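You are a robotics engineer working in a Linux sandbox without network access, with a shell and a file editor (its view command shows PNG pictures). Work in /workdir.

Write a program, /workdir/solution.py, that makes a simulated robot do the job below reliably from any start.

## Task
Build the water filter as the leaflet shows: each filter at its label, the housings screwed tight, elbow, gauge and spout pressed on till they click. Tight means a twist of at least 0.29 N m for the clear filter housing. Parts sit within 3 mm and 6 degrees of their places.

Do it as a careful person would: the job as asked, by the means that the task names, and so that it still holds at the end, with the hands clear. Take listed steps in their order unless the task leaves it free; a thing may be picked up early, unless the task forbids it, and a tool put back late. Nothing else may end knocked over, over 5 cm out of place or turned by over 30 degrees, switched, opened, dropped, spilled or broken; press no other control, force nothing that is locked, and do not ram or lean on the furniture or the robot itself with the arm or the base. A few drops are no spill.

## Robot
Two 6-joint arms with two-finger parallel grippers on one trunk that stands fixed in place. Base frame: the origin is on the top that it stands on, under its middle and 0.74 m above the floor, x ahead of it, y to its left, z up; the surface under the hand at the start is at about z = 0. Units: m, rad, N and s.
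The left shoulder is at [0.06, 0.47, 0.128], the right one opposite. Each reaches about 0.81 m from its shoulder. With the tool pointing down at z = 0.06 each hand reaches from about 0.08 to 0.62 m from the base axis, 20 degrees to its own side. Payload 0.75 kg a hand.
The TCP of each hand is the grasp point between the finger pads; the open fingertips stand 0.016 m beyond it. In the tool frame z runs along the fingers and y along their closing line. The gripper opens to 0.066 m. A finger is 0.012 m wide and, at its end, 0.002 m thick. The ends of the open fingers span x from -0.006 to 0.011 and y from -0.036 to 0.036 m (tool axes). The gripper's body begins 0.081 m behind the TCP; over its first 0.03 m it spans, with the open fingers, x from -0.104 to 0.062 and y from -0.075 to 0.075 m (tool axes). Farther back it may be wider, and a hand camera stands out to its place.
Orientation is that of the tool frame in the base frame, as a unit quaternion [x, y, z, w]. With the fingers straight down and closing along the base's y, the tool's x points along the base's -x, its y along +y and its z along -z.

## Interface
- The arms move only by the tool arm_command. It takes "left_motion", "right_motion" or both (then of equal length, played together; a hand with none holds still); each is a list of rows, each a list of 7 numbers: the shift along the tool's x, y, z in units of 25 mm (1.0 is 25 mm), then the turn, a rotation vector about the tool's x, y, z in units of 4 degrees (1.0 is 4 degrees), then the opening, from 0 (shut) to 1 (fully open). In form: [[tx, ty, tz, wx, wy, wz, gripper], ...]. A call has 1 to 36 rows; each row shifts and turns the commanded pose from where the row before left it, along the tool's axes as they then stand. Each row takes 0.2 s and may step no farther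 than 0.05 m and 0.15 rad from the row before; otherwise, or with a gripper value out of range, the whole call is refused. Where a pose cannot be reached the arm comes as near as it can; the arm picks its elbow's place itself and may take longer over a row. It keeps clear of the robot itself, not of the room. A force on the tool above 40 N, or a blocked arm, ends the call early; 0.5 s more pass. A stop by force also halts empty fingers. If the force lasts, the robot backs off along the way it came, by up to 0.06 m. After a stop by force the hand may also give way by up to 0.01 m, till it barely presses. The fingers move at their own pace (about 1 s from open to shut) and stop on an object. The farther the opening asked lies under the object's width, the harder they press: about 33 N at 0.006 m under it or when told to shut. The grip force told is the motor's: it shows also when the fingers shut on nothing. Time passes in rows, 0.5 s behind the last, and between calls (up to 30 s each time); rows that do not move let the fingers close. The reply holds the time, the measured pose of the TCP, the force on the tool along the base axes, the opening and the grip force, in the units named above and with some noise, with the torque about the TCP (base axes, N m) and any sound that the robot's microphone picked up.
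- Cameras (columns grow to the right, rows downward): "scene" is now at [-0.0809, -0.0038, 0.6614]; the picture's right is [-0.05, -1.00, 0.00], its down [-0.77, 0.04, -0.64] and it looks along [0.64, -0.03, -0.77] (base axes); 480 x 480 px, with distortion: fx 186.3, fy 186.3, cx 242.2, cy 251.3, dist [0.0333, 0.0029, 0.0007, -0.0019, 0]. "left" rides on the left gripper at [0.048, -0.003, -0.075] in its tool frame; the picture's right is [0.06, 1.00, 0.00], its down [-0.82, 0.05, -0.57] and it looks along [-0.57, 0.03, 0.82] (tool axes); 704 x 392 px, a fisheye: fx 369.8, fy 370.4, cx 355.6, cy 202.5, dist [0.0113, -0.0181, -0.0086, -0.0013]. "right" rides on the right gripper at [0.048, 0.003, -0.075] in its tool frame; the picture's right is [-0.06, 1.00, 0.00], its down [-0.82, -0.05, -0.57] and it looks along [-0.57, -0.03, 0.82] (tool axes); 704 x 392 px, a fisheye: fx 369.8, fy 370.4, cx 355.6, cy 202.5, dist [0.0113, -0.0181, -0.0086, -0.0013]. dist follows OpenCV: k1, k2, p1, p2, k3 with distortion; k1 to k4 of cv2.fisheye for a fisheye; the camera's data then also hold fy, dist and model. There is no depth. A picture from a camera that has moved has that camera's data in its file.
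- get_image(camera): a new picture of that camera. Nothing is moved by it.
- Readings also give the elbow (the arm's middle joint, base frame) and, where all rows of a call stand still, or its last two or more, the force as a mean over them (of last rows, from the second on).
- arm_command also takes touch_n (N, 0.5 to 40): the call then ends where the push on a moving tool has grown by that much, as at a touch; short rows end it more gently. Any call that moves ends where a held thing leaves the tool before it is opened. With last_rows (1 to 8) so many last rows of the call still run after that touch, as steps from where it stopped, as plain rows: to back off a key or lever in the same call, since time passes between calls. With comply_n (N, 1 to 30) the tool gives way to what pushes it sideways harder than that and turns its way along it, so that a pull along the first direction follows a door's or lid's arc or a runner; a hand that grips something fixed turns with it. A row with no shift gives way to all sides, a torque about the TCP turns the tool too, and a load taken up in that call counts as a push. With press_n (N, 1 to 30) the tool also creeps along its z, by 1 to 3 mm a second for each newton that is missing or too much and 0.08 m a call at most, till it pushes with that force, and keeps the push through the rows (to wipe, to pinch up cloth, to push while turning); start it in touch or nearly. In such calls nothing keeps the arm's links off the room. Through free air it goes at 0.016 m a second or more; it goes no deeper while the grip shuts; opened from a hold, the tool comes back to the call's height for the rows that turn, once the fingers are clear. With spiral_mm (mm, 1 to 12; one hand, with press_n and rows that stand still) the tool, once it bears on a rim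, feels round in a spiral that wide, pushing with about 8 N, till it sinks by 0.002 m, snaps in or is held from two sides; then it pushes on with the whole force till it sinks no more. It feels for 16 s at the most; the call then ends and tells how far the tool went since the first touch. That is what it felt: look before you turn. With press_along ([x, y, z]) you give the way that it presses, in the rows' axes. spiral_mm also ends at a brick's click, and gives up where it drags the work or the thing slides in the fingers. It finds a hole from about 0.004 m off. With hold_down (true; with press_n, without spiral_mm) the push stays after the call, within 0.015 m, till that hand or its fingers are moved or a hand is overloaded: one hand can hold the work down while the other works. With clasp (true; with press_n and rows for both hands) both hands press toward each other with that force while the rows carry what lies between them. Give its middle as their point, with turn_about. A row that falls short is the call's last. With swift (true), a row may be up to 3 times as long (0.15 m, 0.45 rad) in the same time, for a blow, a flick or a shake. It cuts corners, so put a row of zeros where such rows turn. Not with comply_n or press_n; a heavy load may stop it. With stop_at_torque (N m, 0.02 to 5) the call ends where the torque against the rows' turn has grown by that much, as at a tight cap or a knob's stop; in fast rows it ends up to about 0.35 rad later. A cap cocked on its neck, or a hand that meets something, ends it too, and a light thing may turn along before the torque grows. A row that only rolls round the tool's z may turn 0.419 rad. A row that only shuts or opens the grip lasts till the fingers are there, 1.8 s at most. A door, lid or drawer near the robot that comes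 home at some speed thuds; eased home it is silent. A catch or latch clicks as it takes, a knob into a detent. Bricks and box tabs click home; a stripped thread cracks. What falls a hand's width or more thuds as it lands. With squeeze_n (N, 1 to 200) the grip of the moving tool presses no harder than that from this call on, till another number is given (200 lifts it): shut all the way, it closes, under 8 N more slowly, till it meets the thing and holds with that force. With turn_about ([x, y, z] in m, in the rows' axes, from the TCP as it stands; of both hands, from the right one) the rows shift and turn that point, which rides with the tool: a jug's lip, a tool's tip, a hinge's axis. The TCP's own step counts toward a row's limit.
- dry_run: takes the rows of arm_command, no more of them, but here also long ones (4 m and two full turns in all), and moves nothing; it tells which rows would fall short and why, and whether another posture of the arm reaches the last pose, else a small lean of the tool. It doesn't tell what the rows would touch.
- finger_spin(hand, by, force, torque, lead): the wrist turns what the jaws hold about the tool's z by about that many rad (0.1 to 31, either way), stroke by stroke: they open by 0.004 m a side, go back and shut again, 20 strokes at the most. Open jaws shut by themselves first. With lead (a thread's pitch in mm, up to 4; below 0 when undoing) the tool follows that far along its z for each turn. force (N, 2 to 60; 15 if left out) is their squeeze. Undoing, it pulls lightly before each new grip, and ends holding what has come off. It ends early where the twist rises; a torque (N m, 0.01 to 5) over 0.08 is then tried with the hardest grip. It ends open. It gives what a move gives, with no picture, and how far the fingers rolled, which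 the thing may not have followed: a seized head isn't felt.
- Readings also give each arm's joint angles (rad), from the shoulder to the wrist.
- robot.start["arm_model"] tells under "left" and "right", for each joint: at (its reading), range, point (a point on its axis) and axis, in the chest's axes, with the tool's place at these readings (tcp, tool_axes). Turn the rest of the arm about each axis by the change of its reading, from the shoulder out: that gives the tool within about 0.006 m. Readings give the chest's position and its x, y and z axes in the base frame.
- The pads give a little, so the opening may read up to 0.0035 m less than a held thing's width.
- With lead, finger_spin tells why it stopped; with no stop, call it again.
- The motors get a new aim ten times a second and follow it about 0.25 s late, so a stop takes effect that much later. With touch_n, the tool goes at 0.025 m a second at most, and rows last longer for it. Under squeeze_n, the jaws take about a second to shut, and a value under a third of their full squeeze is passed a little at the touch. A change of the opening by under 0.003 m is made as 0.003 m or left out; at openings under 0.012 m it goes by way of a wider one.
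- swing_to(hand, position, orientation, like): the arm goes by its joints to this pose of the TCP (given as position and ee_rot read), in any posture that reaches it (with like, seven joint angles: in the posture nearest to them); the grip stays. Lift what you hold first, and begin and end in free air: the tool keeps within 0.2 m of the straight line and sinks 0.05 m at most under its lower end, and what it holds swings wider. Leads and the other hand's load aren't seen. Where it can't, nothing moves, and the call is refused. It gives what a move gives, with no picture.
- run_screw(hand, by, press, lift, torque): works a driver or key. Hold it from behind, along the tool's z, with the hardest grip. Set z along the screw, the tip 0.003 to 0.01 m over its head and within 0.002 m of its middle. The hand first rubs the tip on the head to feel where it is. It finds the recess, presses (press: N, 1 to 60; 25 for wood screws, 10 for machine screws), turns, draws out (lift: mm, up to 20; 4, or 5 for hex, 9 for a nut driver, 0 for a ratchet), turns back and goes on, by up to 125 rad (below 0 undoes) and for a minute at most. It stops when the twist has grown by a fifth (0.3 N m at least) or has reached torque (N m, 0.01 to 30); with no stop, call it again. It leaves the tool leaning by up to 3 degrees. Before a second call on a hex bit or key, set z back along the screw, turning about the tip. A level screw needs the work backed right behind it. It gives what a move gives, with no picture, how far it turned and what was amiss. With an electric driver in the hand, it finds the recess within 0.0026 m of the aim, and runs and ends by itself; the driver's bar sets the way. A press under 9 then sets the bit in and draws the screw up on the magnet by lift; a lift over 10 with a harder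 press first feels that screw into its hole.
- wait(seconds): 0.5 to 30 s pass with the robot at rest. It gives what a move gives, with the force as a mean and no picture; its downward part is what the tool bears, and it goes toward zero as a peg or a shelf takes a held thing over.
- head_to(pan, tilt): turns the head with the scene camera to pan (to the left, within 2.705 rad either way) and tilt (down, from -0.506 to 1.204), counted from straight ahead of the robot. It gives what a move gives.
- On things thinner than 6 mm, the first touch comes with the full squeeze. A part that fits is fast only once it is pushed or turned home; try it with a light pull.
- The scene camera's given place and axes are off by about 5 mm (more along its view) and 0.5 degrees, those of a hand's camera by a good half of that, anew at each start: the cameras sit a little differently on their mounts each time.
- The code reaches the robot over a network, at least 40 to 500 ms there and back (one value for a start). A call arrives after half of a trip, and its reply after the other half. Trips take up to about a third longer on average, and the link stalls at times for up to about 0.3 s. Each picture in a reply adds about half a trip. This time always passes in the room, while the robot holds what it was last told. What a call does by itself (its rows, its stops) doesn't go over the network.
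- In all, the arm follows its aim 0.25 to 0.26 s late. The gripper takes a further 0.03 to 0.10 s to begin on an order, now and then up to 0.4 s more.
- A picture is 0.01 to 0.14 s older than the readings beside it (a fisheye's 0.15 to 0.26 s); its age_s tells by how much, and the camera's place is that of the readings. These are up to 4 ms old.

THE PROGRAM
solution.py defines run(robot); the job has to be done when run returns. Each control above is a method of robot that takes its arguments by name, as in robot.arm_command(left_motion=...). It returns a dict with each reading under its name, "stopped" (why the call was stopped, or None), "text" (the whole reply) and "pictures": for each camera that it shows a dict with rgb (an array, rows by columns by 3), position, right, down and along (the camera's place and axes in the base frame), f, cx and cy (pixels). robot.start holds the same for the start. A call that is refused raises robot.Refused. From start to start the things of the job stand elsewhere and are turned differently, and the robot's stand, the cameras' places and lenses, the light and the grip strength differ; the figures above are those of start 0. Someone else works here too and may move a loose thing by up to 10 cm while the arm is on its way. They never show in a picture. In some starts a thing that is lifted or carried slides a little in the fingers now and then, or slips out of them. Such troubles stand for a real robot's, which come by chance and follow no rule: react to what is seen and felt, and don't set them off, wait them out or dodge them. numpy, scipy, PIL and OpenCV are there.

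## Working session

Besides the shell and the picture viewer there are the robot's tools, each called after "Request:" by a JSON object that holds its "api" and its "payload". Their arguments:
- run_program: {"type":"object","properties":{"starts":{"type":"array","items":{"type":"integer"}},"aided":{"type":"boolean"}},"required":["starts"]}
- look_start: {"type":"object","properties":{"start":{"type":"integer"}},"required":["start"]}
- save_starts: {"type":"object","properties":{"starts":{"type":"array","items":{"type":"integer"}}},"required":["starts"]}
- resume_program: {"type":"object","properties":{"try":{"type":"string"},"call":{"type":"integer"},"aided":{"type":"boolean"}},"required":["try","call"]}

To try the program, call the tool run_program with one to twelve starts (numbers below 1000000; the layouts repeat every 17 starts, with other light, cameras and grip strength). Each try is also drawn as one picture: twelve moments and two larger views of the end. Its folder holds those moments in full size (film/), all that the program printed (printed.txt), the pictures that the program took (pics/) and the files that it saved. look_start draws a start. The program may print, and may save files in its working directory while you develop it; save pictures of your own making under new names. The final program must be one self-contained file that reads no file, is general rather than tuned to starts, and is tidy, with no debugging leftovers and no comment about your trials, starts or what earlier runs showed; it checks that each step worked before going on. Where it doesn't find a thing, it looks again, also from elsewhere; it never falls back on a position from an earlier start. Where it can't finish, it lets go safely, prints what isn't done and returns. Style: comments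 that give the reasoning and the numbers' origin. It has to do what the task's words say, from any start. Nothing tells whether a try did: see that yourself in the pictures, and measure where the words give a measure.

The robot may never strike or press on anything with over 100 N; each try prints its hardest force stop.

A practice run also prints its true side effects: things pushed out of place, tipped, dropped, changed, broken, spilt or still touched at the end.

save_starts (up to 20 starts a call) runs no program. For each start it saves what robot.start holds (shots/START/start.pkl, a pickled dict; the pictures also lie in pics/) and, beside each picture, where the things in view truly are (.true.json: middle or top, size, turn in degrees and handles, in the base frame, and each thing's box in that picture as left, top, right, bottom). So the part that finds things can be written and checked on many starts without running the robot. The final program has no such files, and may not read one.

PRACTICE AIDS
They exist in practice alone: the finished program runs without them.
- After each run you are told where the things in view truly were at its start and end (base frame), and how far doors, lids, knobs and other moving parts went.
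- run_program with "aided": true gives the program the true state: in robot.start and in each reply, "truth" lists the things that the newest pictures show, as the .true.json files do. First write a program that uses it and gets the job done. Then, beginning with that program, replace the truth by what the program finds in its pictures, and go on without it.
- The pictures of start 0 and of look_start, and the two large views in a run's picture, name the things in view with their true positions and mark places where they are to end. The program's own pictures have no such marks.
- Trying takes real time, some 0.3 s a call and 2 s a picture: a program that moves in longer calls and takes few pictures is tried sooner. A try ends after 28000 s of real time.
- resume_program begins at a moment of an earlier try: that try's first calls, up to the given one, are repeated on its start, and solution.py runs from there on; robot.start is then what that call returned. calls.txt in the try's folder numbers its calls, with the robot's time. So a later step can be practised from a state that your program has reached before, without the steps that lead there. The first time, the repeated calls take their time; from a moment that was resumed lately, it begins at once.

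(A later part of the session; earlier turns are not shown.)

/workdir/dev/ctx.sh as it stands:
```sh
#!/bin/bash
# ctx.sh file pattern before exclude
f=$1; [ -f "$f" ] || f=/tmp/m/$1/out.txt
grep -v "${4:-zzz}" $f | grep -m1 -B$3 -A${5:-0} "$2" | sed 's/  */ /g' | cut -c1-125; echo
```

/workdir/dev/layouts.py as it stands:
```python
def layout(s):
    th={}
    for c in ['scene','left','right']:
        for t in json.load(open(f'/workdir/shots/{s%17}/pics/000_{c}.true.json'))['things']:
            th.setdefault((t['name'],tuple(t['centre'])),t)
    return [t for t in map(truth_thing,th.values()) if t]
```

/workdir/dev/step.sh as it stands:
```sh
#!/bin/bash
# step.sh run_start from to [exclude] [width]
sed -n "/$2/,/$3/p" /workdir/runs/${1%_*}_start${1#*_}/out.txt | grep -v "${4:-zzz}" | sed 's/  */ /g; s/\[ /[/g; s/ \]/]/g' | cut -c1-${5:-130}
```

```bash
cd /workdir && cat dev/devlib.py dev/m.py dev/mock.py
```

```text
import pickle, time as _time, traceback
np.set_printoptions(precision=1, suppress=True, linewidth=200)
_OUT=[None]; _CALLS=[]; _LAST={}; _ALL={}
def LOG(*a):
    if _OUT[0] is None: _OUT[0]=open('out.txt','w')
    print('[%d %.0fs]'%(len(_CALLS)-1,_LAST.get('time',0)),*a,file=_OUT[0],flush=True)
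_STD=('time','left_','right_','chest','head pan','left joints allow','right joints allow','taken','stops so far')
def truth_thing(t):
    KINDS={'base':BASE,'ring':RING,'sediment':FILTER,'carbon':FILTER,'resin':FILTER,'housing':HOUSING,'elbow':ELBOW,'gauge':GAUGE,'spout':SPOUT,'leaflet':LEAFLET,'grey tray':LEFT_TRAY}
    n=[k for k in KINDS if k in t['name']]
    if not n: return None
    n=n[0];K=KINDS[n]
    if 'pose' in t: T=Thing(n,K if n!='grey tray' or t['pose'][1,3]>0 else RIGHT_TRAY,t['pose']);T.tilt=0;return T
    R=turn('z',t['yaw']*DEG);h=t['size'][2]
    off={'base':(0,0.012),'elbow':(0.008,0),'spout':(0,0.0325)}.get(n,(0,0))
    if n=='spout': R=R@turn('x',t['tilt']*DEG)
    if n in('leaflet','grey tray'): R=R@turn('z',np.pi/2)
    if n=='grey tray' and t['size'][0]<0.21: K=RIGHT_TRAY
    T=Thing(n,K,shift(*t['centre'])@R@shift(*off,-h/2));T.tilt=t['tilt'];return T
def SEEN(msg,thing,share=None,base=None):
    ts=[t for t in map(truth_thing,_LAST.get('truth',[])) if t and t.kind is thing.kind]
    if msg=='calibrated' and ts: _ALL['gauge']=thing.pose@inverse(ts[0].pose)
    G=_ALL.get('gauge',np.eye(4));tb=[t for t in map(truth_thing,_LAST.get('truth',[])) if t and t.kind is BASE]
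    if base and distance(np.r_[thing.place[:2],PLATE*MM],base.solids())<5*MM:
        thing=Thing(thing.name,thing.kind,inverse(base.pose)@thing.pose);msg+=' onbase'
        if tb: G=inverse(tb[0].pose)
    for t in ts: t.pose=G@t.pose
    o='%s %s %s'%(msg,thing.name,'' if share is None else '%.2f'%share)
    if thing.pose is not None:
        o+=' at %s lean %.1f'%(thing.place/MM,lean_of(thing.pose)/DEG)+('' if thing.kind.round else ' yaw %.1f'%(yaw_of(thing.pose)/DEG))
        if ts:
            t=min(ts,key=lambda t:norm(t.place-thing.place))
            o+=' ERR %s'%((thing.place-t.place)/MM)+('' if thing.kind.round else ' %.1f'%(wrap(yaw_of(thing.pose)-yaw_of(t.pose))/DEG))+(' tilt %s'%t.tilt if t.tilt else '')+(' '+t.name if t.kind is FILTER else '')
    LOG(o)
def _light(reply):
    r=dict(reply)
    if r.get('pictures'): r['pictures']={c:{k:v for k,v in p.items() if k!='rgb'} for c,p in r['pictures'].items()}
    return r
class DEVROBOT:
    def __init__(s,robot):
        s.robot=robot;s.start=robot.start;s.Refused=robot.Refused;_CALLS.append(('start',{},_light(robot.start),_time.time()));_LAST.update(_light(robot.start))
    def __getattr__(s,name):
        def f(**args):
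            try: reply=getattr(s.robot,name)(**args)
            except s.Refused as e:
                _CALLS.append((name,args,str(e),_time.time()));raise
            _CALLS.append((name,args,_light(reply),_time.time()));_LAST.update(_light(reply))
            extra=[l for l in reply['text'].split('\n') if l and not l.startswith(_STD)]
            if extra or reply['stopped']: LOG('  >>',name,{k:v for k,v in args.items() if 'motion' not in k},extra,reply['stopped'] if not extra else '')
            if len(_CALLS)%50==0: DEVSAVE()
            return reply
        return f
def DEVSAVE():
    pickle.dump(_CALLS,open('calls.pkl','wb'))

_STATES={}
def DEVSTATE(job,name):
    T=job.things
    _STATES[name]=dict(call=len(_CALLS)-1,poses=[t.pose for t in T],mounted=[T.index(t) for t in job.mounted],filters=[T.index(t) for t in job.filters],arms=[(a.errors,a.slack,a.gap) for a in job.arms],labels=job.labels)
    pickle.dump(_STATES,open('states.pkl','wb'))
import sys,os,glob,ast
tail=os.environ.get('TAIL');src=''.join(open(f).read() for f in sorted(glob.glob('/workdir/src/*.py'))+['/workdir/dev/devlib.py']+([tail] if tail else [])+['/workdir/dev/mock.py'])
for st in map(int,sys.argv[1:]):
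    os.makedirs(f'/tmp/m/{st}',exist_ok=True);os.chdir(f'/tmp/m/{st}');open('all.py','w').write(src)
    g={};exec(compile(src,f'/tmp/m/{st}/all.py','exec'),g);m=g['Mock'](st,ast.literal_eval(os.environ.get('EV','[]')));t0=g['_time'].time()
    g['run'](m);print(st,m.verdict(),'sim %.0fs cpu %.0fs calls %d pics %d real %.0fs'%(m.t,m.own,len(g['_CALLS']),m.npic,g['_time'].time()-t0),m.worst,flush=True)
    from PIL import Image;Image.fromarray(m.last).save('last.png')
"""A crude stand-in for the robot: kinematics, dead bands, supports, a ray caster.  exec'd after the solution."""
import json,sys,os
exec(open('/workdir/dev/layouts.py').read())
WHITE,BLUEC,BLACK,ORANGE,GREY=(215,212,208),(40,90,170),(25,25,28),(200,110,40),(115,118,128)
def looks(t):
    k=t.kind
    if k is BASE:
        o=[(box((-199,199),(-66,42),(8,33.3)),WHITE)]+[(post(r,30,z,x,y),c) for x,y in SOCKETS for r,z,c in((23.2,51.4,BLUEC),(6,68,(20,50,110)))]+[(post(5,30,47.4,x,y),BLUEC) for x,y in NIPPLES]
        for (x,y),c in zip(LABELS,(WHITE,BLACK,ORANGE)): o+=[(box((x-7.3,x+7.3),(y-7.3,y+7.3),(33,34)),BLACK),(box((x-6,x+6),(y-6,y+6),(33,34.05)),c)]
        return o+[(box((-196,196),(-63,39),(7.4,33.95)),WHITE)]
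    if k is RING:
        P=[(26.25*np.cos(a),26.25*np.sin(a),2) for a in np.linspace(0,2*np.pi,25)]
        return [(rod(np.array(a)*1.05-np.array(b)*.05,b,2.5),BLACK) for a,b in zip(P,P[1:])]
    if k is FILTER: return [(post(18.5,0,99),{'sediment':WHITE,'carbon':BLACK,'resin':ORANGE}[t.name]),(post(19,95,99.8),WHITE),(post(19,0,5),WHITE),(post(7,95,99.85),BLACK)]
    if k is HOUSING: return [(post(28.7,0,19),BLUEC),(post(27.2,19,120),None)]
    if k is ELBOW: return [(post(11.1,0,19),WHITE),(post(8.3,18,33.5),WHITE),(post(6.1,18,36),WHITE),(rod((0,0,27.7),(-23.5,0,27.7),7),WHITE),(rod((0,0,27.7),(-27.5,0,27.7),5.5),BLUEC)]
    if k is GAUGE: return [(post(11,0,24),(150,130,60)),(post(20,23,35.4),(50,50,55)),(post(18.2,24,35.5),WHITE),(post(2,24,36.1),BLACK),(box((0,15),(-.5,.5),(35,36),DIAL[0]),(200,30,30))]+[(box((14,17),(-.4,.4),(35,35.6),d),BLACK) for d in DIAL]
    if k is SPOUT: return [(post(11,0,19),(150,150,155)),(post(11,19,39),(170,170,175)),(post(8,38,42),(190,190,195)),(post(4,40,151),(170,170,175))]+[(rod(a,b,4),(170,170,175)) for a,b in zip(NECK[::2],NECK[2::2])]
    if k is LEAFLET: return [(box((0,2),(-210,210),(2,293),shift(-0.097)@turn('y',25.5*DEG)),WHITE)]
    hx,hy=140,110 if k is LEFT_TRAY else 100
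    return [(s,GREY) for s in k.solids]+[(box((-hx,hx),(-hy,hy),(0,4)),GREY)]
class Mock:
    class Refused(Exception): pass
    def __init__(s,st,events=()):
        s.start=pickle.load(open(f'/workdir/shots/{st%17}/start.pkl','rb'));s.rng=np.random.default_rng(st);s.T=layout(st);s.t=0;s.events=list(events)
        s.base=[t for t in s.T if t.kind is BASE][0];s.A={};s.rays={};s.heard=[];s.worst=(1,'');s.npic=0;s.cpu=_time.process_time();s.own=0
        for t in s.T: t.screw=0;t.snapped=False;t.pushed=False;t.torque=0
        for h in('left','right'):
            l=Link(s);a=s.A[h]=Arm(l,h);a.errors=s.rng.normal(size=18)*LIKELY_ERRORS*0.8;a.j=a.q;a.cmd=a.chain(a.j+a.sag(a.j))[-1];a.g=OPEN;a.F=0;a.M=0;a.squeeze=33;a.f=0
        s.start['truth']=s.truth()
    def truth(s): return [{'name':t.name,'pose':t.pose.copy()} for t in s.T]
    def support(s,t,p):
        r=apply(inverse(s.base.pose),[p])[0]/MM
        if abs(r[0])<200 and -67<r[1]<43:
            ds=min(norm(r[:2]-np.array(SOCKETS)));dn=min(norm(r[:2]-np.array(NIPPLES)))
            if t.kind is RING: z=(34 if t.pushed else 44) if ds<2.5 else 52
            elif t.kind is FILTER: z=52 if ds<2.5 or r[2]<66 else 68
            elif t.kind is HOUSING: z=47-9*min(t.screw/20,1) if ds<2 or r[2]<50.5 else 52
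            else: z=(34 if t.snapped else 35) if dn<2 or r[2]<46 else 48
            return z*MM
        for tr in s.T:
            if tr.kind in(LEFT_TRAY,RIGHT_TRAY) and (abs(apply(inverse(tr.pose),[p])[0,:2])<[0.14,0.105]).all(): return 0.012 if t.kind is RING else 0.004
        return 0
    def drop(s,t):
        t.pose=upright(t.pose);t.pose[2,3]=s.support(t,t.place)
        r=apply(inverse(s.base.pose),[t.place])[0]/MM;P=np.array(SOCKETS+NIPPLES);d=norm(r[:2]-P)
        if d.min()<5 and r[2]<{RING:50,FILTER:60,HOUSING:50}.get(t.kind,40): t.pose[:2,3]=t.fixed=apply(s.base.pose,[[*P[d.argmin()]*MM,0]])[0,:2]
    def row(s,a,row,opt):
        row=np.array(row);v=row[:6]*ROW_UNITS;a.cmd=a.cmd@from_vector(v);T0=a.tool_at(a.j)
        c=a.unchain(a.cmd@shift(*s.rng.normal(size=3)*0.0002));c=np.clip(c,a.ends[:,0]-0.02,a.ends[:,1]+0.02);sag=a.sag(c);c=c-sag
        d=np.array([2.4e-3,-sag[1]*31/36,6.5e-3,3e-3,3.2e-3,3e-3]);a.j=np.clip(a.j,c-d,c+d);a.c=c;T=a.tool_at(a.j);a.F=0;a.M=0;stop=None
        def block(depth):
            a.F=2000*depth;d=a.bearing_down(a.j,T[:3,3],1)-a.bearing_down(a.j,T[:3,3],0)
            a.j=a.j-d*depth/(T-a.tool_at(a.j+d))[2,3]
        t=a.held
        if t:
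            if t.kind is HOUSING and t.place[2]<0.05 and t.place[2]>0.03:
                t.screw-=wrap(yaw_of(T@a.hold)-yaw_of(T0@a.hold));t.screw=min(t.screw,20+a.squeeze*0.02/5)
                a.M=0.05+max(0,t.screw-20)*5;t.torque=max(t.torque,a.M)
                if a.M>0.05+opt.get('stop_at_torque',9): stop='torque'
            p=(T@a.hold)[:3,3];depth=s.support(t,p)-p[2]
            if depth>0:
                block(depth)
                if t.kind in(ELBOW,GAUGE,SPOUT) and p[2]+depth<0.036 and p[2]+depth>0.033 and a.F>15 and not t.snapped: t.snapped=True;s.heard.append('heard: snap')
            t.pose=a.tool_at(a.j)@a.hold
            if getattr(t,'fixed',None) is not None and t.place[2]<0.0475:
                s.strain=max(s.strain,norm(apply(t.pose,[[0,0,t.kind.grips[a.f][2,3]]])[0,:2]-t.fixed));t.pose=upright(t.pose);t.pose[:2,3]=t.fixed
            for e in s.events:
                if e[0] in('slip','slide') and e[1] in t.name and t.place[2]>0.06:
                    s.events.remove(e);LOG('MOCK',e)
                    if e[0]=='slip': s.drop(t);a.held=None;stop='the held thing left the tool'
                    else: a.hold=inverse(T)@shift(z=-0.006)@T@a.hold
                    break
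        else:
            tip=apply(T,lattice([-0.003,0.008],[0],[TIP]));tip=tip[tip[:,2].argmin()]
            for t in s.T:
                if norm(tip[:2]-t.place[:2])<0.012:
                    if t.kind is RING and 0.046<a.g<0.055 and t.place[2]>0.03:
                        if tip[2]<0.039: t.pushed=True;s.drop(t)
                        if tip[2]<0.038: block(0.038-tip[2])
                    if t.kind in(ELBOW,GAUGE) and a.g<0.003 and tip[2]<t.place[2]+0.036:
                        block(t.place[2]+0.036-tip[2])
                        if a.F>15 and not t.snapped: t.snapped=True;s.drop(t);s.heard.append('heard: snap')
                for e in s.events:
                    if e[0]=='move' and e[1] in t.name and norm(tip-t.place)<e[3]:
                        s.events.remove(e);LOG('MOCK',e);D=shift(*e[2])
                        for u in s.T:
                            if u is t or t is s.base and 0.03<u.place[2] and not any(b.held is u for b in s.A.values()): u.pose=D@u.pose
                        break
        g=row[6]*OPEN;only=not v.any()
        if only and abs(g-a.g)>0.002 and not(a.held and g<a.g): s.t+=0.7
        if not only: g=np.clip(g,a.g-0.013,a.g+0.013)
        if a.held and g>a.g+0.001: s.drop(a.held);a.held=None
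        if not a.held and g<a.g:
            for t in sorted(s.T,key=lambda t:t.kind is not HOUSING):
                if not hasattr(t.kind,'grips') or a.held: continue
                p=apply(inverse(t.pose)@T,[PAD])[0];y=(inverse(t.pose)@T)[:3,1]
                if not -0.001<p[2]<t.kind.height+0.003: continue
                w=t.kind.widths[0];mid=np.zeros(2)
                if t.kind is RING: mid=unit(p[:2])*0.02625
                if t.kind is ELBOW and abs(y[0])>0.7: w=0.0355;mid=np.array([-0.00925,0])
                if t.kind is ELBOW and abs(y[0])<0.7 and p[0]<-0.009: w=0.014;mid=np.array([-0.015,0]);y=unit(y*[1,1,0])
                off=np.r_[p[:2]-mid,0];side=off@y
                if g<w<a.g and abs(side)<(a.g-w)/2 and norm(off-side*y)<0.005:
                    LOG('MOCK gripped',t.name,'off',off/MM,'z %.1f'%(p[2]/MM))
                    if t.place[2]<0.03: t.pose=t.pose@shift(*side*y)
                    a.held=t;a.hold=inverse(T)@t.pose;a.g=w
        if not a.held: a.g=g
        o=s.A['left' if a.side=='right' else 'right'];o.link.state[o.side+'_finger_gap']=o.g
        if v.any(): s.trace.append((a.j.copy(),a.g))
        if stop: a.cmd=a.chain(a.j+a.sag(a.j))[-1]
        return stop
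    def enter(s): d=_time.process_time()-s.cpu;s.t+=d+0.25;s.own+=d
    def arm_command(s,left_motion=None,right_motion=None,**opt):
        s.enter();a=s.A['left' if left_motion else 'right'];rows=left_motion or right_motion;s.heard=[];s.trace=[];stop=None;s.strain=0
        a.squeeze=min(33,opt.get('squeeze_n',a.squeeze))
        for r in rows:
            v=np.array(r[:6])*ROW_UNITS
            if not np.isfinite(r).all() or norm(v[:3])>0.05 or norm(v[3:])>(0.15 if v[:5].any() else 0.419) or not 0<=r[6]<=1 or len(rows)>36: raise s.Refused('row %s'%v)
        for r in rows:
            s.t+=0.2;stop=s.row(a,r,opt)
            if stop: break
        s.t+=0.5
        if s.strain>0.003: LOG('MOCK strain %.1f'%(s.strain/MM))
        if os.environ.get('DBG'): LOG('        cmd',(a.c-a.j)[1:3]*1000)
        if s.trace:
            o=s.A['left' if a.side=='right' else 'right'];Q=np.array([q for q,_ in s.trace]);g=s.trace[-1][1]
            for n,sol in[(t.name,t.solids()) for t in s.T if t is not a.held and t.kind is not RING]+[('furniture',FURNITURE),('other arm',o.solids(o.j))]:
                c=a.clearance(Q,sol,g,load=False).min()
                if c<0.0015: LOG('MOCK CLOSE',a.side,n,'%.1f'%(c/MM))
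                s.worst=min(s.worst,(round(c,4),n))
        r={'stopped':stop,'text':'\n'.join(s.heard),'time':s.t,'pictures':{},'truth':s.truth()}
        for h,a in s.A.items():
            T=a.chain(a.j)[-1];j=np.zeros(7);j[a.real]=a.j*a.sign
            r.update({h+'_position':T[:3,3].round(4),h+'_joint angles':j.round(3),h+'_finger_gap':a.g,h+'_gripper_force':33*bool(a.held),h+'_wrist_force':[0,0,round(a.F+1,1)],h+'_moment':[0,0,a.M]})
        s.cpu=_time.process_time();return r
    def get_image(s,camera):
        s.enter();p=dict(s.start['pictures'][camera]);H,W=p['rgb'].shape[:2];s.npic+=1
        if camera=='scene': C=camera_pose(p)@from_vector([.004,-.004,.005,.006,-.005,.004])
        else:
            a=s.A[camera];N=a.chain(a.j)[-1]@a.mount;C=a.tool_at(a.j)@a.eye()
            p.update(position=N[:3,3].round(4),right=N[:3,0].round(4),down=N[:3,1].round(4),along=N[:3,2].round(4))
        if camera not in s.rays:
            K=np.array([[p['f'],0,p['cx']],[0,p['fy'],p['cy']],[0,0,1]]);uv=np.stack(np.meshgrid(np.arange(W),np.arange(H)),-1).reshape(-1,1,2).astype(float)
            xy=(cv2.fisheye if p['model']=='fisheye' else cv2).undistortPoints(uv,K,np.array(p['dist'],float)).reshape(H,W,2)
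            s.rays[camera]=np.float32(unit(np.dstack([np.clip(xy,-9,9),np.ones((H,W))])))+np.float32(1e-7),View(p,C)
        rays,V=s.rays[camera];V.pose=C;D=rays@np.float32(C[:3,:3].T)
        depth=np.where(D[...,2]<-0.05,-C[2,3]/D[...,2],9).astype(np.float32);x=C[0,3]+depth*D[...,0]
        im=(np.float32([150,100,62])*(1+0.1*np.sin(x*300)+0.06*np.sin(x*1100))[...,None]).astype(np.float32);im[(x>0.75)|(depth>5)]=(120,108,100)
        items=[(t.pose@P,z,c) for t in s.T for (P,z),c in looks(t)]
        for h,a in s.A.items():
            a.link.state[h+'_finger_gap']=a.g
            if h!=camera: items+=[(P,z*0.85,(30,30,30)) for P,z in a.solids(a.j)]
        G=lattice(*[[-1,0,1]]*3)
        for P,z,c in sorted(items,key=lambda i:i[2] is None):
            pts=apply(P,G*z[:3])
            if ((pts-C[:3,3])@C[:3,2]).max()<0: continue
            uv=V.project(pts);m=2+0.1*np.ptp(uv,axis=0).max();(u0,v0),(u1,v1)=np.clip(uv.min(0)-m,0,[W,H]).astype(int),np.clip(uv.max(0)+m,0,[W,H]).astype(int)
            if u1<=u0 or v1<=v0: continue
            d=np.moveaxis(D[v0:v1,u0:u1]@np.float32(P[:3,:3]),-1,0)+np.float32(1e-9);o=np.float32((C[:3,3]-P[:3,3])@P[:3,:3]);z=np.float32(z)
            def slab(k): m=-o[k]/d[k];w=z[k]/abs(d[k]);return m-w,m+w
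            n2,f2=slab(2)
            if z[3]:
                A=d[0]**2+d[1]**2;B=(o[0]*d[0]+o[1]*d[1])/A;E=B*B-(o[0]**2+o[1]**2-z[3]**2)/A;w=np.sqrt(np.maximum(E,0));n,f=-B-w,-B+w
            else:
                (n0,f0),(n1,f1)=slab(0),slab(1);n,f=np.maximum(n0,n1),np.minimum(f0,f1)
            near=np.maximum(n,n2);hit=(near<np.minimum(f,f2))&(near>0)&(near<depth[v0:v1,u0:u1]);sub=im[v0:v1,u0:u1]
            if c is None: sub[hit]=sub[hit]*0.8+np.float32([150,180,200])*0.2
            else: sub[hit]=np.float32(c)*np.where(n2>n,1,0.8)[hit][:,None];depth[v0:v1,u0:u1][hit]=near[hit]
        p['rgb']=np.uint8(np.clip(cv2.GaussianBlur(im,(0,0),0.8)+s.rng.standard_normal((H,W,1),np.float32)*2,0,255));s.last=p['rgb']
        s.cpu=_time.process_time();return {'stopped':None,'text':'','pictures':{camera:p},'truth':s.truth()}
    def verdict(s):
        bad=[]
        for t in s.T:
            r=inverse(s.base.pose)@t.pose;k={'sediment':0,'carbon':1,'resin':2,'elbow':0,'gauge':1,'spout':2}.get(t.name)
            if not hasattr(t.kind,'grips'): continue
            P=np.array(SOCKETS if t.kind.round else NIPPLES);P=P if k is None else P[k:k+1]
            ok=norm(r[:2,3]/MM-P).min()<3 and abs(r[2,3]/MM-{FILTER:52,HOUSING:38}.get(t.kind,34))<1.5
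            if not t.kind.round: ok&=t.snapped and abs(yaw_of(r))<4*DEG
            if t.kind is HOUSING: ok&=t.torque>0.3
            if not ok: bad.append(t.name)
        return 'BAD %s'%bad if bad else 'OK'
```

```bash
cd /workdir && dev/step.sh 019_0 "STEP housing 1" "STEP housing 2" "register" 150 | head -150
```

```text
[372 419s] STEP housing 1 0
[372 419s] plan housing left grip 2 12 turn 18 [2.6 inf]
[374 423s] inspect 1 housing 0.75 at [374.2 356.5 3.6] lean 0.7 ERR [-2.1 0.2 -0.4]
[376 425s] creep [0.6 1.2 1.5] sup 0.5 bend 1.39 [-11.7 5.]
[377 426s] creep [-0.1 1.2 -0.8] sup 0.5 bend 1.40 [-0.9 -1.1]
[378 426s] creep [-0.8 0.3 -0.5] sup -0.7 bend 1.41 [11.2 -5.]
[379 428s] gripped gap 53.8 32.8 [-1.3 1.2 0.6]
[380 429s] face right [140. 20. 1.] cost 11.3
[384 440s] inspect 2 onbase housing 0.70 at [-86.5 -0.4 158.3] lean 1.2 ERR [2.7 -5.7 1.3]
[384 440s] creep [-3.1 -1.7 1.3] sup 0.4 bend 0.49 [-11.2 5.]
[385 441s] creep [-2.6 -1.1 1.7] sup 0.7 bend 0.57 [-12.8 5.]
[386 442s] creep [2.4 1.5 -0.1] sup -3.5 bend 0.57 [11.9 3.4]
[387 442s] creep [0.7 -0. -0.] sup -1.3 bend 0.56 [-1. 5.]
[388 443s] creep [-1.4 -0.5 -0.2] sup -0.8 bend 0.56 [-12.7 5.]
[389 444s] creep [-1.2 -1.1 0.1] sup -0.3 bend 0.56 [-12.7 5.]
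[390 445s] creep [0.5 -0. -2.7] sup 0.8 bend 0.58 [-10.8 -5.]
[391 446s] creep [1.6 0.4 -0.2] sup -2.1 bend 0.56 [10.9 -5.]
[392 446s] creep [-0.7 -0.8 -5.2] sup -0.1 bend 0.56 [-12.7 5.]
[393 447s] creep [0.7 0.6 -0.1] sup -1.9 bend 0.57 [-9.4 -1.6]
[394 448s] creep [0.6 1.3 -0.9] sup 0.6 bend 0.57 [12.7 -5.]
[395 449s] creep [-0.7 0.6 2.8] sup -3.2 bend 0.56 [12.7 -0.5]
[396 450s] creep [-0.8 0.3 1.6] sup -2.1 bend 0.56 [12.6 5.]
[398 450s] inspect 2 onbase housing 0.70 at [-89.8 -0.9 158.6] lean 0.4 ERR [2. -4.4 1.6] tilt 1
[398 450s] station 157 miss [-0.7 0.7 1.6]
[398 450s] creep [-0.7 0.6 10.6] sup -2.1 bend 0.56 [12.6 5.]
[399 451s] creep [-0.8 0.6 10.4] sup -3.9 bend 0.56 [12.6 -5.]
[400 452s] creep [0.4 0.9 8.7] sup 0.5 bend 0.56 [12.7 -1.1]
[401 453s] creep [-0.4 -0.3 2.6] sup -0.0 bend 0.56 [3.8 5.]
[402 453s] creep [0.8 -0.1 -8.] sup 0.2 bend 0.61 [-12.8 5.]
[403 455s] creep [-0.6 0.1 0.3] sup -3.0 bend 0.60 [-11.2 -5.]
[403 455s] creep [-0. -0.2 92.3] sup -3.0 bend 0.60 [-11.2 -5.]
[404 460s] creep [-1.1 -0.2 3.4] sup 2.1 bend 0.98 [12.7 5.]
[405 461s] creep [0.7 -1.7 3.2] sup 1.7 bend 0.98 [12.7 1.9]
[406 462s] creep [0. -1.2 1.7] sup -0.3 bend 0.98 [12.7 -5.]
[407 462s] creep [-1.9 1.4 -4.3] sup -1.9 bend 0.98 [8.9 -5.]
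[408 463s] creep [0.6 -0.1 0.3] sup -3.3 bend 0.97 [-12.7 4.9]
[410 463s] inspect 2 onbase housing 0.67 at [-91.4 1.9 55.3] lean 0.4 ERR [0.4 -1.6 0.3]
[410 463s] station 56 miss [2.2 -0.7 -0.7]
[410 463s] creep [2.2 -0.7 -0.7] sup -3.3 bend 0.97 [-12.7 4.9]
[411 464s] creep [3. -2.2 0.5] sup -0.2 bend 0.98 [-12.7 5.]
[412 465s] creep [0.8 -0.3 -0.5] sup -0.6 bend 0.99 [-12.7 5.]
[413 466s] creep [-0.6 0.1 -0.4] sup -3.3 bend 1.00 [-11.2 -5.]
[415 466s] inspect 2 onbase housing 0.72 at [-90.2 1.9 55.1] lean 0.3 ERR [-0.4 1. 0.1] tilt 1
[415 466s] station 56 miss [1.3 -1.4 -0.9]
[415 466s] creep [1.3 -1.4 -0.9] sup -3.3 bend 1.00 [-11.2 -5.]
[416 467s] creep [0.6 -1.6 1.3] sup -1.3 bend 1.00 [-12.6 5.]
[417 468s] creep [-1. 0.9 -0.3] sup -1.3 bend 1.01 [-9.6 0.]
[418 468s] creep [-0.3 -0.9 0.6] sup -1.1 bend 1.01 [12.5 -5.]
[419 469s] creep [0.1 -0.6 0.5] sup -0.8 bend 1.01 [12.5 -5.]
[421 469s] inspect 2 onbase housing 0.74 at [-90. -0.3 57.3] lean 1.3 ERR [-0.4 0.3 0.3] tilt 1
[421 469s] station 56 miss [-0.2 0.2 1.3]
[421 469s] creep [-0.2 0.2 10.3] sup -0.8 bend 1.01 [12.5 -5.]
[422 470s] creep [0.2 1.4 7.1] sup -0.8 bend 0.98 [12.5 -5.]
[423 471s] creep [0.4 0.5 5.9] sup 0.9 bend 0.98 [12.2 5.]
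[424 472s] creep [0.2 0.8 3.2] sup 0.5 bend 0.98 [11.8 5.]
[425 473s] creep [0.3 0.3 0.5] sup 4.1 bend 1.00 [-2. 5.]
[425 473s] creep [0.3 0.3 0.5] sup 4.1 bend 1.00 [-2. 5.]
[428 476s] plan turn housing right grip 0 0 stroke -315 of -1080 [10. 2.7]
[428 476s] face left [300. 32. 1.6] cost 6.0
[432 483s] inspect 2 onbase housing 0.81 at [-90.5 -0.1 46.9] lean 0.1 ERR [-0.1 -0.1 -0.1]
[434 486s] creep [-0.9 -0.4 1.4] sup 1.5 bend 0.56 [-3.3 5.]
[435 487s] creep [-1. 0.5 5.3] sup -2.4 bend 0.54 [13.8 -5.]
[436 488s] creep [-1.1 -0.1 -3.1] sup -2.5 bend 0.55 [4.4 5.]
[437 488s] creep [-0.3 0.9 -1.8] sup 0.4 bend 0.55 [-13.9 5.]
[438 489s] creep [-0.5 0.5 2.2] sup 1.1 bend 0.56 [-3. -5.]
[439 490s] creep [-0.4 -0.3 2.3] sup -2.1 bend 0.55 [13.8 -5.]
[440 491s] creep [0.5 -0.5 -0.7] sup 0.9 bend 0.55 [10. 5.]
[441 492s] gripped gap 53.8 32.4 [0.1 0.9 4.1]
[443 498s] stroke 5.5 [-1.2 0.9 -3.7] [-0.3 0.1 4.9] [2. 39. 6.]
[446 504s] creep [-0.3 -0.8 1.3] sup 1.2 bend 0.54 [-10.3 5.]
[449 512s] stroke 11.0 [-1.2 -0.3 -8.7] [-0.6 0.9 7.6] [-3. 21. 7.]
[452 518s] creep [-0.2 -1.6 -6.1] sup -2.8 bend 0.55 [1.9 -5.]
[453 518s] creep [1.8 -1. 0.] sup 1.8 bend 0.58 [-14. 5.]
[454 519s] creep [0.4 -0.4 -0.] sup 1.0 bend 0.59 [-11.1 -0.3]
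[457 526s] stroke 16.5 [-1.5 0.7 -8.8] [-1.3 -1.1 3.8] [6. 27. 7.]
[460 532s] creep [-1.9 1.2 -4.2] sup -0.1 bend 0.61 [4.1 -5.]
[461 533s] creep [-0.8 -0.8 -2.] sup -1.9 bend 0.60 [12.7 -5.]
[462 534s] creep [1. -0.6 0.6] sup -0.4 bend 0.59 [-4.9 -1.2]
[463 535s] creep [1.6 -1.4 1.7] sup -0.7 bend 0.59 [-12.6 5.]
[464 536s] creep [0.9 0.8 2.6] sup -1.3 bend 0.60 [13.8 -0.8]
[465 537s] creep [-0.3 0.2 3.2] sup -2.2 bend 0.59 [13.8 -0.2]
[466 538s] creep [-0.9 1.2 0.4] sup -1.2 bend 0.59 [9.5 5.]
[467 538s] creep [-0.9 0.9 -0.7] sup 1.4 bend 0.59 [-13.9 5.]
[468 539s] creep [-0.5 0.6 -0.2] sup -0.1 bend 0.61 [-6.6 -5.]
[471 544s] >> arm_command {'stop_at_torque': 0.15} ['stopped in row 10 (right hand): the torque grew by the amount asked; the commanded pose is now th
[471 544s] stroke 22.0 [-2.1 -1.9 -10.2] [-2.6 -1.4 -0.9] [2. -8. -55.]
[473 547s] wring [15. -22. -38.] 0.38
[474 548s] wring [18. -16. -27.] 0.38
[475 549s] wring [23. -23. -14.] 0.38
[476 550s] wring [-30. -2. -7.] 0.38
[477 552s] wring [-28. 8. 3.] 0.38
[478 553s] wring [16. -23. 16.] 0.38
[479 554s] wring [16. -30. 22.] 0.38
[480 555s] wring [-13. 17. 41.] 0.41
[481 556s] wring [14. -21. 46.] 0.46
[482 558s] wring [15. -17. 55.] 0.55
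[488 562s] inspect 2 onbase housing 0.74 at [-89.9 -0. 38.] lean 0.1 ERR [0.5 -0.1 0.]
[488 562s] check housing [0.1 -0. 0.] askew 0.1
[488 562s] STEP housing 2 0
```

```bash
cd /workdir && grep -h "TROUBLE\|>>" runs/019_start*/out.txt | cut -c1-230; dev/ctx.sh runs/019_start3/out.txt "TROUBLE" 22 "register" 12
```

```text
[49 94s] TROUBLE the fingers didn't close on the ring
[271 318s] TROUBLE the ring doesn't lie flat
[471 544s]   >> arm_command {'stop_at_torque': 0.15} ['stopped in row 10 (right hand): the torque grew by the amount asked; the commanded pose is now the measured one'] 
[609 704s]   >> arm_command {'stop_at_torque': 0.15} ['stopped in row 11 (right hand): the torque grew by the amount asked; the commanded pose is now the measured one'] 
[715 840s]   >> arm_command {'stop_at_torque': 0.15} ['stopped in row 7 (right hand): the torque grew by the amount asked; the commanded pose is now the measured one'] 
[746 876s] TROUBLE the fingers didn't close on the elbow
[873 1017s]   >> arm_command {} ['heard: snap'] 
[965 1122s]   >> arm_command {} ['heard: snap'] 
[1025 1197s]   >> arm_command {} ['heard: snap'] 
[348 455s]   >> arm_command {'stop_at_torque': 0.15} ['stopped in row 8 (left hand): the torque grew by the amount asked; the commanded pose is now the measured one'] 
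[472 604s]   >> arm_command {'stop_at_torque': 0.15} ['stopped in row 7 (left hand): the torque grew by the amount asked; the commanded pose is now the measured one'] 
[563 729s]   >> arm_command {'stop_at_torque': 0.15} ['stopped in row 9 (right hand): the torque grew by the amount asked; the commanded pose is now the measured one'] 
[660 852s]   >> arm_command {} ['heard: snap'] 
[739 958s]   >> arm_command {} ['heard: snap'] 
[799 1030s]   >> arm_command {} ['heard: snap'] 
[401 559s]   >> arm_command {'stop_at_torque': 0.15} ['stopped in row 10 (left hand): the torque grew by the amount asked; the commanded pose is now the measured one'] 
[426 595s]   >> arm_command {} ['stopped in row 1 (left hand): the held thing left the tool; the commanded pose is now the measured one'] 
[426 595s] TROUBLE the left arm was stopped: stopped in row 1 (left hand): the held thing left the tool; the commanded pose is now the measured one
[449 648s] TROUBLE the housing wasn't found
[467 692s] TROUBLE the housing wasn't found
[485 735s] TROUBLE the housing wasn't found
[503 781s] TROUBLE the housing wasn't found
[645 1050s]   >> arm_command {'stop_at_torque': 0.15} ['stopped in row 8 (right hand): the torque grew by the amount asked; the commanded pose is now the measured one'] 
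[722 1164s]   >> arm_command {} ['heard: snap'] 
[730 1177s] TROUBLE the gauge isn't where it should be
[805 1292s]   >> arm_command {} ['heard: snap'] 
[870 1377s]   >> arm_command {} ['heard: snap'] 
[54 112s] TROUBLE the fingers met something on their way to the ring
[95 158s] TROUBLE the fingers met something on their way to the ring
[105 174s] TROUBLE the fingers met something on their way to the ring
[398 502s]   >> arm_command {'stop_at_torque': 0.15} ['stopped in row 10 (left hand): the torque grew by the amount asked; the commanded pose is now the measured one'] 
[411 517s]   >> arm_command {} ["left hand out of reach, approached as far as the arm can: row 1 (row 1: the arm can't take that pose from this posture; short by 0.0 m and 0.052 rad)"] 
[485 630s]   >> arm_command {'stop_at_torque': 0.15} ['stopped in row 8 (left hand): the torque grew by the amount asked; the commanded pose is now the measured one'] 
[508 654s] TROUBLE the housing isn't tight
[518 672s]   >> arm_command {'stop_at_torque': 0.15} ['stopped in row 4 (left hand): the torque grew by the amount asked; the commanded pose is now the measured one'] 
[619 823s]   >> arm_command {'stop_at_torque': 0.15} ['stopped in row 12 (right hand): the torque grew by the amount asked; the commanded pose is now the measured one'] 
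[688 921s] TROUBLE the elbow caught on an edge
[716 945s] TROUBLE the elbow caught on an edge
[727 956s] TROUBLE the elbow caught on an edge
[796 1027s]   >> arm_command {} ['heard: snap'] 
[850 1098s] TROUBLE the gauge caught on an edge
[891 1149s]   >> arm_command {} ['heard: snap'] 
[963 1224s]   >> arm_command {} ['heard: snap'] 
[969 1229s] TROUBLE the spout has clicked, but doesn't look straight
[971 1240s]   >> arm_command {} ['heard: pop'] 
[992 1252s] TROUBLE the spout has clicked, but doesn't look straight
[397 552s] creep [ 0.6 -0.8 0.6] sup 0.0 bend 0.96 [0.6 1.3]
[398 553s] creep [ 0.4 -0. 0.4] sup 0.5 bend 0.97 [-11.9 5. ]
[401 559s] >> arm_command {'stop_at_torque': 0.15} ['stopped in row 10 (left hand): the torque grew by the amount asked; the 
[401 559s] stroke 22.0 [-1.7 4.4 -9.2] [-3.9 9. 2. ] [ 0. 0. -73.]
[403 562s] wring [ 14. 22. -52.] 0.52
[409 567s] inspect 2 onbase housing 0.81 at [-90.1 -0.1 38.2] lean 0.1 ERR [ 0.1 -0.5 0.2]
[409 567s] check housing [-0.1 -0.1 0.2] askew 0.1
[409 567s] STEP housing 2 0
[409 567s] plan housing left grip 2 1 turn 1 [2.2 inf]
[411 572s] inspect 1 housing 0.79 at [216.9 346.4 4.5] lean 0.1 ERR [-1.1 -0. 0.5]
[413 575s] creep [ 2. -0.7 2.2] sup 1.2 bend 2.37 [-4. 5.]
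[414 576s] creep [-0.4 0.1 -1.8] sup 2.0 bend 2.38 [-4.1 5. ]
[415 577s] creep [-0.7 0.3 -0.5] sup -3.0 bend 2.38 [-2.2 -5. ]
[416 579s] gripped gap 53.8 29.7 [ 0.4 -1. 0.4]
[417 581s] face right [20. 20. 1.2] cost 12.5
[421 588s] inspect 2 onbase housing 0.41 at [ 2.1 0.4 175.5] lean 1.0 ERR [ 0.3 0.4 26.5]
[421 588s] creep [ 0.4 -2.1 18.5] sup -0.5 bend 0.73 [ 4. -5.]
[422 590s] creep [ 0.5 0.7 -7.5] sup 0.1 bend 0.83 [-11.9 5. ]
[423 591s] creep [-0.2 0.9 -1.1] sup -3.0 bend 0.82 [-12. 2.6]
[424 592s] creep [ 0.1 -0.6 4.3] sup -0.4 bend 0.82 [-9.6 5. ]
[425 594s] creep [-0.3 -1. 1.2] sup 1.5 bend 0.82 [11.8 1.8]
[426 595s] >> arm_command {} ['stopped in row 1 (left hand): the held thing left the tool; the commanded pose is now the meas
[426 595s] TROUBLE the left arm was stopped: stopped in row 1 (left hand): the held thing left the tool; the commanded pose i
[426 595s] STEP housing 2 1
[431 605s] face right [340. 68. 1.] cost 11.3
[433 608s] face right [60. 68. 1.] cost 10.4
[435 612s] face right [140. 68. 1.] cost 11.5
[437 616s] search housing 0.14 at [349.7 2.9 1.8] lean 0.2 ERR [ 31.1 39.9 -45.2]
[437 616s] face right [ 0. 68. 1.] cost 10.6
[439 624s] face right [100. 68. 1.] cost 10.7
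[441 629s] face right [140. 68. 1.] cost 12.8
[443 632s] search housing 0.15 at [338.5 14. 6.9] lean 1.2 ERR [ 17.6 -39. -31.1]
[443 632s] face right [340. 68. 1.] cost 13.0
[445 640s] face right [20. 68. 1.] cost 10.4
[447 642s] face right [120. 68. 1.] cost 10.5
```

```bash
cd /workdir && dev/step.sh 019_0 "STEP elbow" "STEP spout" "register" 140 | head -120
```

```text
[738 864s] STEP elbow 0
[738 864s] plan elbow right grip 8 0 turn 5 [inf 5.4]
[740 869s] inspect 1 elbow 0.65 at [310.2 -450.9 4.2] lean 0.4 yaw -79.9 ERR [3. -1.3 0.2] 2.2
[743 873s] creep [-1.3 0.9 -0.5] sup 1.8 bend 2.09 [7. 5.]
[744 874s] creep [-0.2 1.6 -1.] sup -0.9 bend 2.08 [4.3 -5.]
[745 875s] creep [-0.1 0.7 -0.1] sup -2.8 bend 2.08 [-7.8 -4.8]
[746 876s] gripped gap 20.3 33.0 [0.5 0.3 0.5]
[746 876s] TROUBLE the fingers didn't close on the elbow
[746 876s] STEP elbow 1
[749 880s] plan elbow right grip 21 0 turn 20 [inf 5.9]
[751 888s] inspect 1 elbow 0.62 at [310.7 -450.3 4.] lean 0.6 yaw -80.8 ERR [2.3 -0.7 -0.] 0.3
[754 892s] creep [-0.5 -1.5 2.6] sup 1.3 bend 1.96 [8.6 5.]
[755 892s] creep [-0.5 -0.3 -1.1] sup -0.9 bend 1.96 [4.6 -5.]
[756 894s] gripped gap 13.0 33.1 [-3.2 -0.8 1.1]
[757 895s] face left [300. 32. 1.] cost 2.7
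[762 907s] inspect 2 onbase elbow 0.69 at [-170.4 18.7 67.5] lean 2.1 yaw -62.7 ERR [-0.7 -0.5 -0.5] 0.3 tilt 2
[762 907s] creep [0.9 -0.2 15.5] sup 1.6 bend 0.59 [6.9 5.]
[763 908s] creep [-2.2 -0.2 -2.2] sup -1.8 bend 0.53 [14.5 -5.]
[764 910s] creep [-0.2 -1. -0.9] sup -1.9 bend 0.52 [12.8 -5.]
[765 911s] creep [2.1 0.4 2.8] sup -2.2 bend 0.51 [-14.7 5.]
[766 912s] creep [1.8 -0.3 -0.5] sup -0.2 bend 0.53 [-11.9 5.]
[767 912s] creep [0.2 0.5 0.] sup -0.8 bend 0.53 [14.7 -5.]
[769 912s] inspect 2 onbase elbow 0.70 at [-169.8 17.6 52.2] lean 0.3 yaw -59.5 ERR [0.1 -1.1 0.2] 0.5
[769 912s] station 52 miss [-0.4 0.2 0.2]
[769 912s] creep [-0.4 0.3 9.2] sup -0.8 bend 0.53 [14.7 -5.]
[770 913s] creep [-0.9 0.8 8.1] sup 1.1 bend 0.53 [1.8 5.]
[771 914s] creep [-0.8 -0.1 4.5] sup 0.8 bend 0.55 [-9. 5.]
[772 915s] creep [-0.7 0.6 5.1] sup 1.4 bend 0.56 [14.7 5.]
[773 916s] creep [-0.3 0.9 4.9] sup 0.6 bend 0.54 [12.9 5.]
[774 917s] creep [1.1 0.1 -1.6] sup 1.7 bend 0.57 [14.7 -5.]
[775 917s] creep [1.1 0.2 -1.5] sup -2.9 bend 0.55 [12.7 -5.]
[776 918s] creep [0.8 -0.1 1.2] sup -0.9 bend 0.54 [-12.7 2.]
[776 918s] creep [0.8 -0.1 8.2] sup -0.9 bend 0.54 [-12.7 2.]
[777 919s] creep [0.5 0.3 6.9] sup 1.9 bend 0.54 [-14.8 5.]
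[778 920s] creep [0.8 -0.1 -0.] sup 1.1 bend 0.57 [-12.8 5.]
[783 925s] inspect 2 onbase elbow 0.73 at [-170.6 17.8 35.6] lean 0.7 yaw -57.3 ERR [-0.3 -1.6 0.6] -0.3
[783 925s] plan turn elbow left grip 12 0 stroke 30 of 57 [13. inf]
[783 925s] face right [100. 32. 1.2] cost 1.6
[787 931s] inspect 2 onbase elbow 0.68 at [-170.3 18.3 36.2] lean 0.9 yaw -56.3 ERR [0.1 -1.1 1.2] 0.7
[790 934s] creep [0.6 0.9 3.3] sup -1.2 bend 0.49 [9.6 5.]
[791 935s] creep [2. -2.4 1.9] sup 1.6 bend 0.49 [-14.9 5.]
[792 936s] creep [1. -0.8 -1.4] sup 0.8 bend 0.51 [-14.9 5.]
[793 937s] creep [-1.4 1.3 -0.9] sup 2.2 bend 0.53 [-6.7 -5.]
[794 938s] creep [-0.9 -0.2 3.1] sup -0.7 bend 0.52 [14.8 -5.]
[795 938s] creep [-0.3 -1.1 -0.8] sup -1.8 bend 0.51 [7.6 5.]
[796 939s] creep [0.1 -1.1 2.1] sup -0.6 bend 0.50 [-14.9 5.]
[797 940s] creep [-0.5 0. -4.4] sup -0.8 bend 0.52 [-14.9 5.]
[798 941s] creep [1.9 -1.7 7.7] sup -3.0 bend 0.49 [-14.9 5.]
[799 942s] creep [-0.6 1.3 -2.6] sup 1.0 bend 0.54 [-5.9 -5.]
[800 943s] creep [-0.6 -0.2 4.4] sup -1.4 bend 0.51 [14.8 -5.]
[801 944s] creep [-1. 0.4 -2.5] sup 0.9 bend 0.52 [13.8 -1.6]
[802 945s] creep [-0.2 -0.2 -0.8] sup -0.6 bend 0.51 [14.1 -5.]
[803 947s] gripped gap 37.2 33.8 [-7.6 7.3 0.]
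[806 949s] inspect 2 onbase elbow 0.61 at [-169.8 17.3 36.5] lean 3.3 yaw -28.1 ERR [0.1 -1.8 1.5] -0.1 tilt 3
[811 953s] inspect 2 onbase elbow 0.68 at [-170.1 18.4 35.9] lean 1.0 yaw -26.0 ERR [-0.2 -0.9 0.9] 1.0
[811 953s] plan turn elbow left grip 13 0 stroke 15 of 26 [15.3 17.6]
[811 953s] face right [100. 20. 1.] cost 1.2
[815 957s] inspect 2 onbase elbow 0.51 at [-170.2 18.2 35.9] lean 0.9 yaw -25.5 ERR [-0.3 -1. 0.9] 1.5
[818 961s] creep [0.3 -0.9 2.1] sup 0.2 bend 1.19 [12.4 -5.]
[819 962s] creep [1.9 -1.1 2.2] sup 2.0 bend 1.19 [10.8 5.]
[820 962s] creep [0.4 -0.2 0.] sup 1.9 bend 1.19 [6.7 5.]
[821 964s] gripped gap 37.2 33.0 [-2. 1.7 3.]
[824 966s] inspect 2 onbase elbow 0.59 at [-169.8 18.9 35.6] lean 0.8 yaw -10.6 ERR [-0. -1.6 0.6] 0.4 tilt 1
[829 970s] inspect 2 onbase elbow 0.59 at [-169.7 19. 35.7] lean 2.2 yaw -9.6 ERR [0. -1.5 0.7] 1.4
[829 970s] plan turn elbow left grip 26 0 stroke 10 of 10 [8.7 inf]
[829 970s] face right [100. 20. 1.] cost 1.2
[833 976s] inspect 2 onbase elbow 0.67 at [-170. 19. 35.5] lean 2.1 yaw -11.4 ERR [-0.2 -1.5 0.5] -0.4
[836 980s] creep [1.5 0.4 3.7] sup 0.9 bend 0.66 [14.3 -5.]
[837 981s] creep [0.4 -1.7 -0.9] sup -1.0 bend 0.66 [12.2 -5.]
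[838 982s] creep [-0.8 0.3 -0.6] sup -0.7 bend 0.66 [-14.5 1.1]
[839 983s] gripped gap 13.0 33.2 [4.6 -4.3 -0.2]
[842 984s] inspect 2 onbase elbow 0.54 at [-169.9 16.7 37.5] lean 1.7 yaw -3.6 ERR [-0.8 -2.4 1.5] -2.6 tilt 3
[845 986s] inspect 2 onbase elbow 0.53 at [-169.7 16.6 37.2] lean 1.7 yaw 0.3 ERR [-0.6 -3. 1.2] -2.7 tilt 3
[846 987s] press 6 [0.4 -0.3 -0.6] [-4.4 6.8 7.7]
[847 988s] press 9 [1.7 -0.1 -1.7] [3.1 -2.1 12.6]
[848 989s] press 12 [3. 0.6 -3.6] [-0.9 2.7 12.7]
[849 990s] press 15 [3.3 0.6 -4.] [-1.2 1.1 15.7]
[850 992s] press 18 [3.3 0.6 -4.] [-1.2 1.8 20.4]
[851 993s] press 21 [3.4 0.4 -4.3] [-1.8 1.5 24.8]
[852 994s] press 24 [3.3 0.5 -4.3] [-0.6 0.3 26.7]
[853 995s] press 27 [3.5 -0. -5.1] [5. -5.6 31.3]
[859 1001s] inspect 2 onbase elbow 0.63 at [-169.7 17.7 36.2] lean 0.8 yaw -0.5 ERR [0.2 -2.1 1.2] -0.5
[859 1001s] reach over elbow left 2 3
[859 1001s] face right [100. 20. 1.] cost 1.2
[863 1005s] inspect 2 onbase elbow 0.70 at [-169.4 18.1 36.] lean 1.2 yaw -0.1 ERR [0.5 -1.7 1.] -0.1
[865 1009s] creep [-0.9 -0.4 1.8] sup -1.0 bend 0.73 [14. -5.]
[866 1010s] creep [0.5 -1.6 1.7] sup 1.5 bend 0.73 [14.2 5.]
[867 1010s] creep [-0.2 -0.9 0.4] sup 3.0 bend 0.73 [14.2 0.4]
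[868 1011s] creep [-0.1 -0.5 0.3] sup 3.3 bend 0.73 [14.2 -5.]
[869 1012s] press 6 [-0.1 0.5 0.1] [-4.5 1.9 7.6]
[870 1014s] press 9 [0. 0.5 -0.1] [-2. 2.3 12.1]
[871 1015s] press 12 [0.2 0.3 -0.3] [1.5 -0.7 17.]
[872 1016s] press 15 [0.8 0.6 -0.7] [-4.8 4.6 18.9]
[873 1017s] >> arm_command {} ['heard: snap'] 
[873 1017s] press 18 [0.6 -0.1 -1.6] [-3.7 3.3 20.1]
[878 1022s] inspect 2 onbase elbow 0.78 at [-169.6 18.1 34.8] lean 0.9 yaw -0.2 ERR [0.3 -1.6 0.8] 0.8
[878 1022s] check elbow [0.4 0.1 0.8] askew 0.9
[878 1022s] STEP gauge 0
[878 1022s] plan gauge right grip 0 16 turn 16 RELAY [200. 40. 0.] [inf inf inf inf 7.6 inf inf inf 7.5 inf inf inf 7.5 inf]
[880 1026s] inspect 1 gauge 0.80 at [375.5 -434.7 5.6] lean 0.9 yaw -81.4 ERR [4.4 -2. 1.6] 0.6
[883 1030s] creep [-0.5 1.5 0.] sup 1.2 bend 1.99 [8. -0.7]
[884 1030s] creep [-0.6 1.3 -0.7] sup 1.5 bend 1.99 [8. -5.]
[885 1031s] creep [-0.7 -0.6 -0.8] sup -0.2 bend 1.99 [8. -5.]
[886 1032s] gripped gap 38.5 33.1 [-2.4 -0.9 0.5]
[889 1040s] inspect 1 gauge 0.82 at [199.4 43.5 28.8] lean 1.3 yaw -120.3 ERR [1.1 -1.8 0.8] -0.3 tilt 1
[889 1040s] creep [-0.3 2.9 22.8] sup 1.0 bend 0.87 [8.1 5.]
[890 1042s] creep [0.6 -1.1 -2.6] sup 2.7 bend 0.91 [9.2 4.2]
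[891 1042s] creep [0.4 -1.4 -2.8] sup -1.7 bend 0.91 [-13.8 5.]
[892 1043s] creep [0.5 -1.1 -2.7] sup -0.9 bend 0.91 [-13.8 5.]
[893 1044s] creep [0.2 -1.1 0.4] sup 0.7 bend 0.92 [-11. 1.2]
[893 1044s] creep [0.2 -1.1 8.4] sup 0.7 bend 0.92 [-11. 1.2]
[894 1045s] creep [1.3 -2.4 5.2] sup 0.6 bend 0.93 [13.8 -5.]
[895 1046s] creep [1.2 -1.8 4.1] sup 0.2 bend 0.93 [13.7 -5.]
[896 1046s] creep [1.8 -1.5 3.] sup 5.3 bend 0.93 [13.7 -5.]
[897 1047s] creep [1.8 -1.4 3.] sup 4.1 bend 0.92 [13.7 -1.8]
[898 1048s] creep [2. -1.5 3.] sup 15.2 bend 0.92 [13.8 5.]
[902 1052s] plan gauge left grip 1 3 turn 0 [1.1 inf]
[905 1060s] inspect 1 gauge 0.91 at [200.8 39.9 -0.9] lean 0.3 yaw -120.4 ERR [-1.4 -1.5 -0.9] 0.6
[908 1064s] creep [0.6 -0.6 3.2] sup 2.6 bend 1.62 [10.3 2.6]
[909 1065s] creep [-0.2 1.1 -1.6] sup -0.7 bend 1.62 [7.8 -5.]
```

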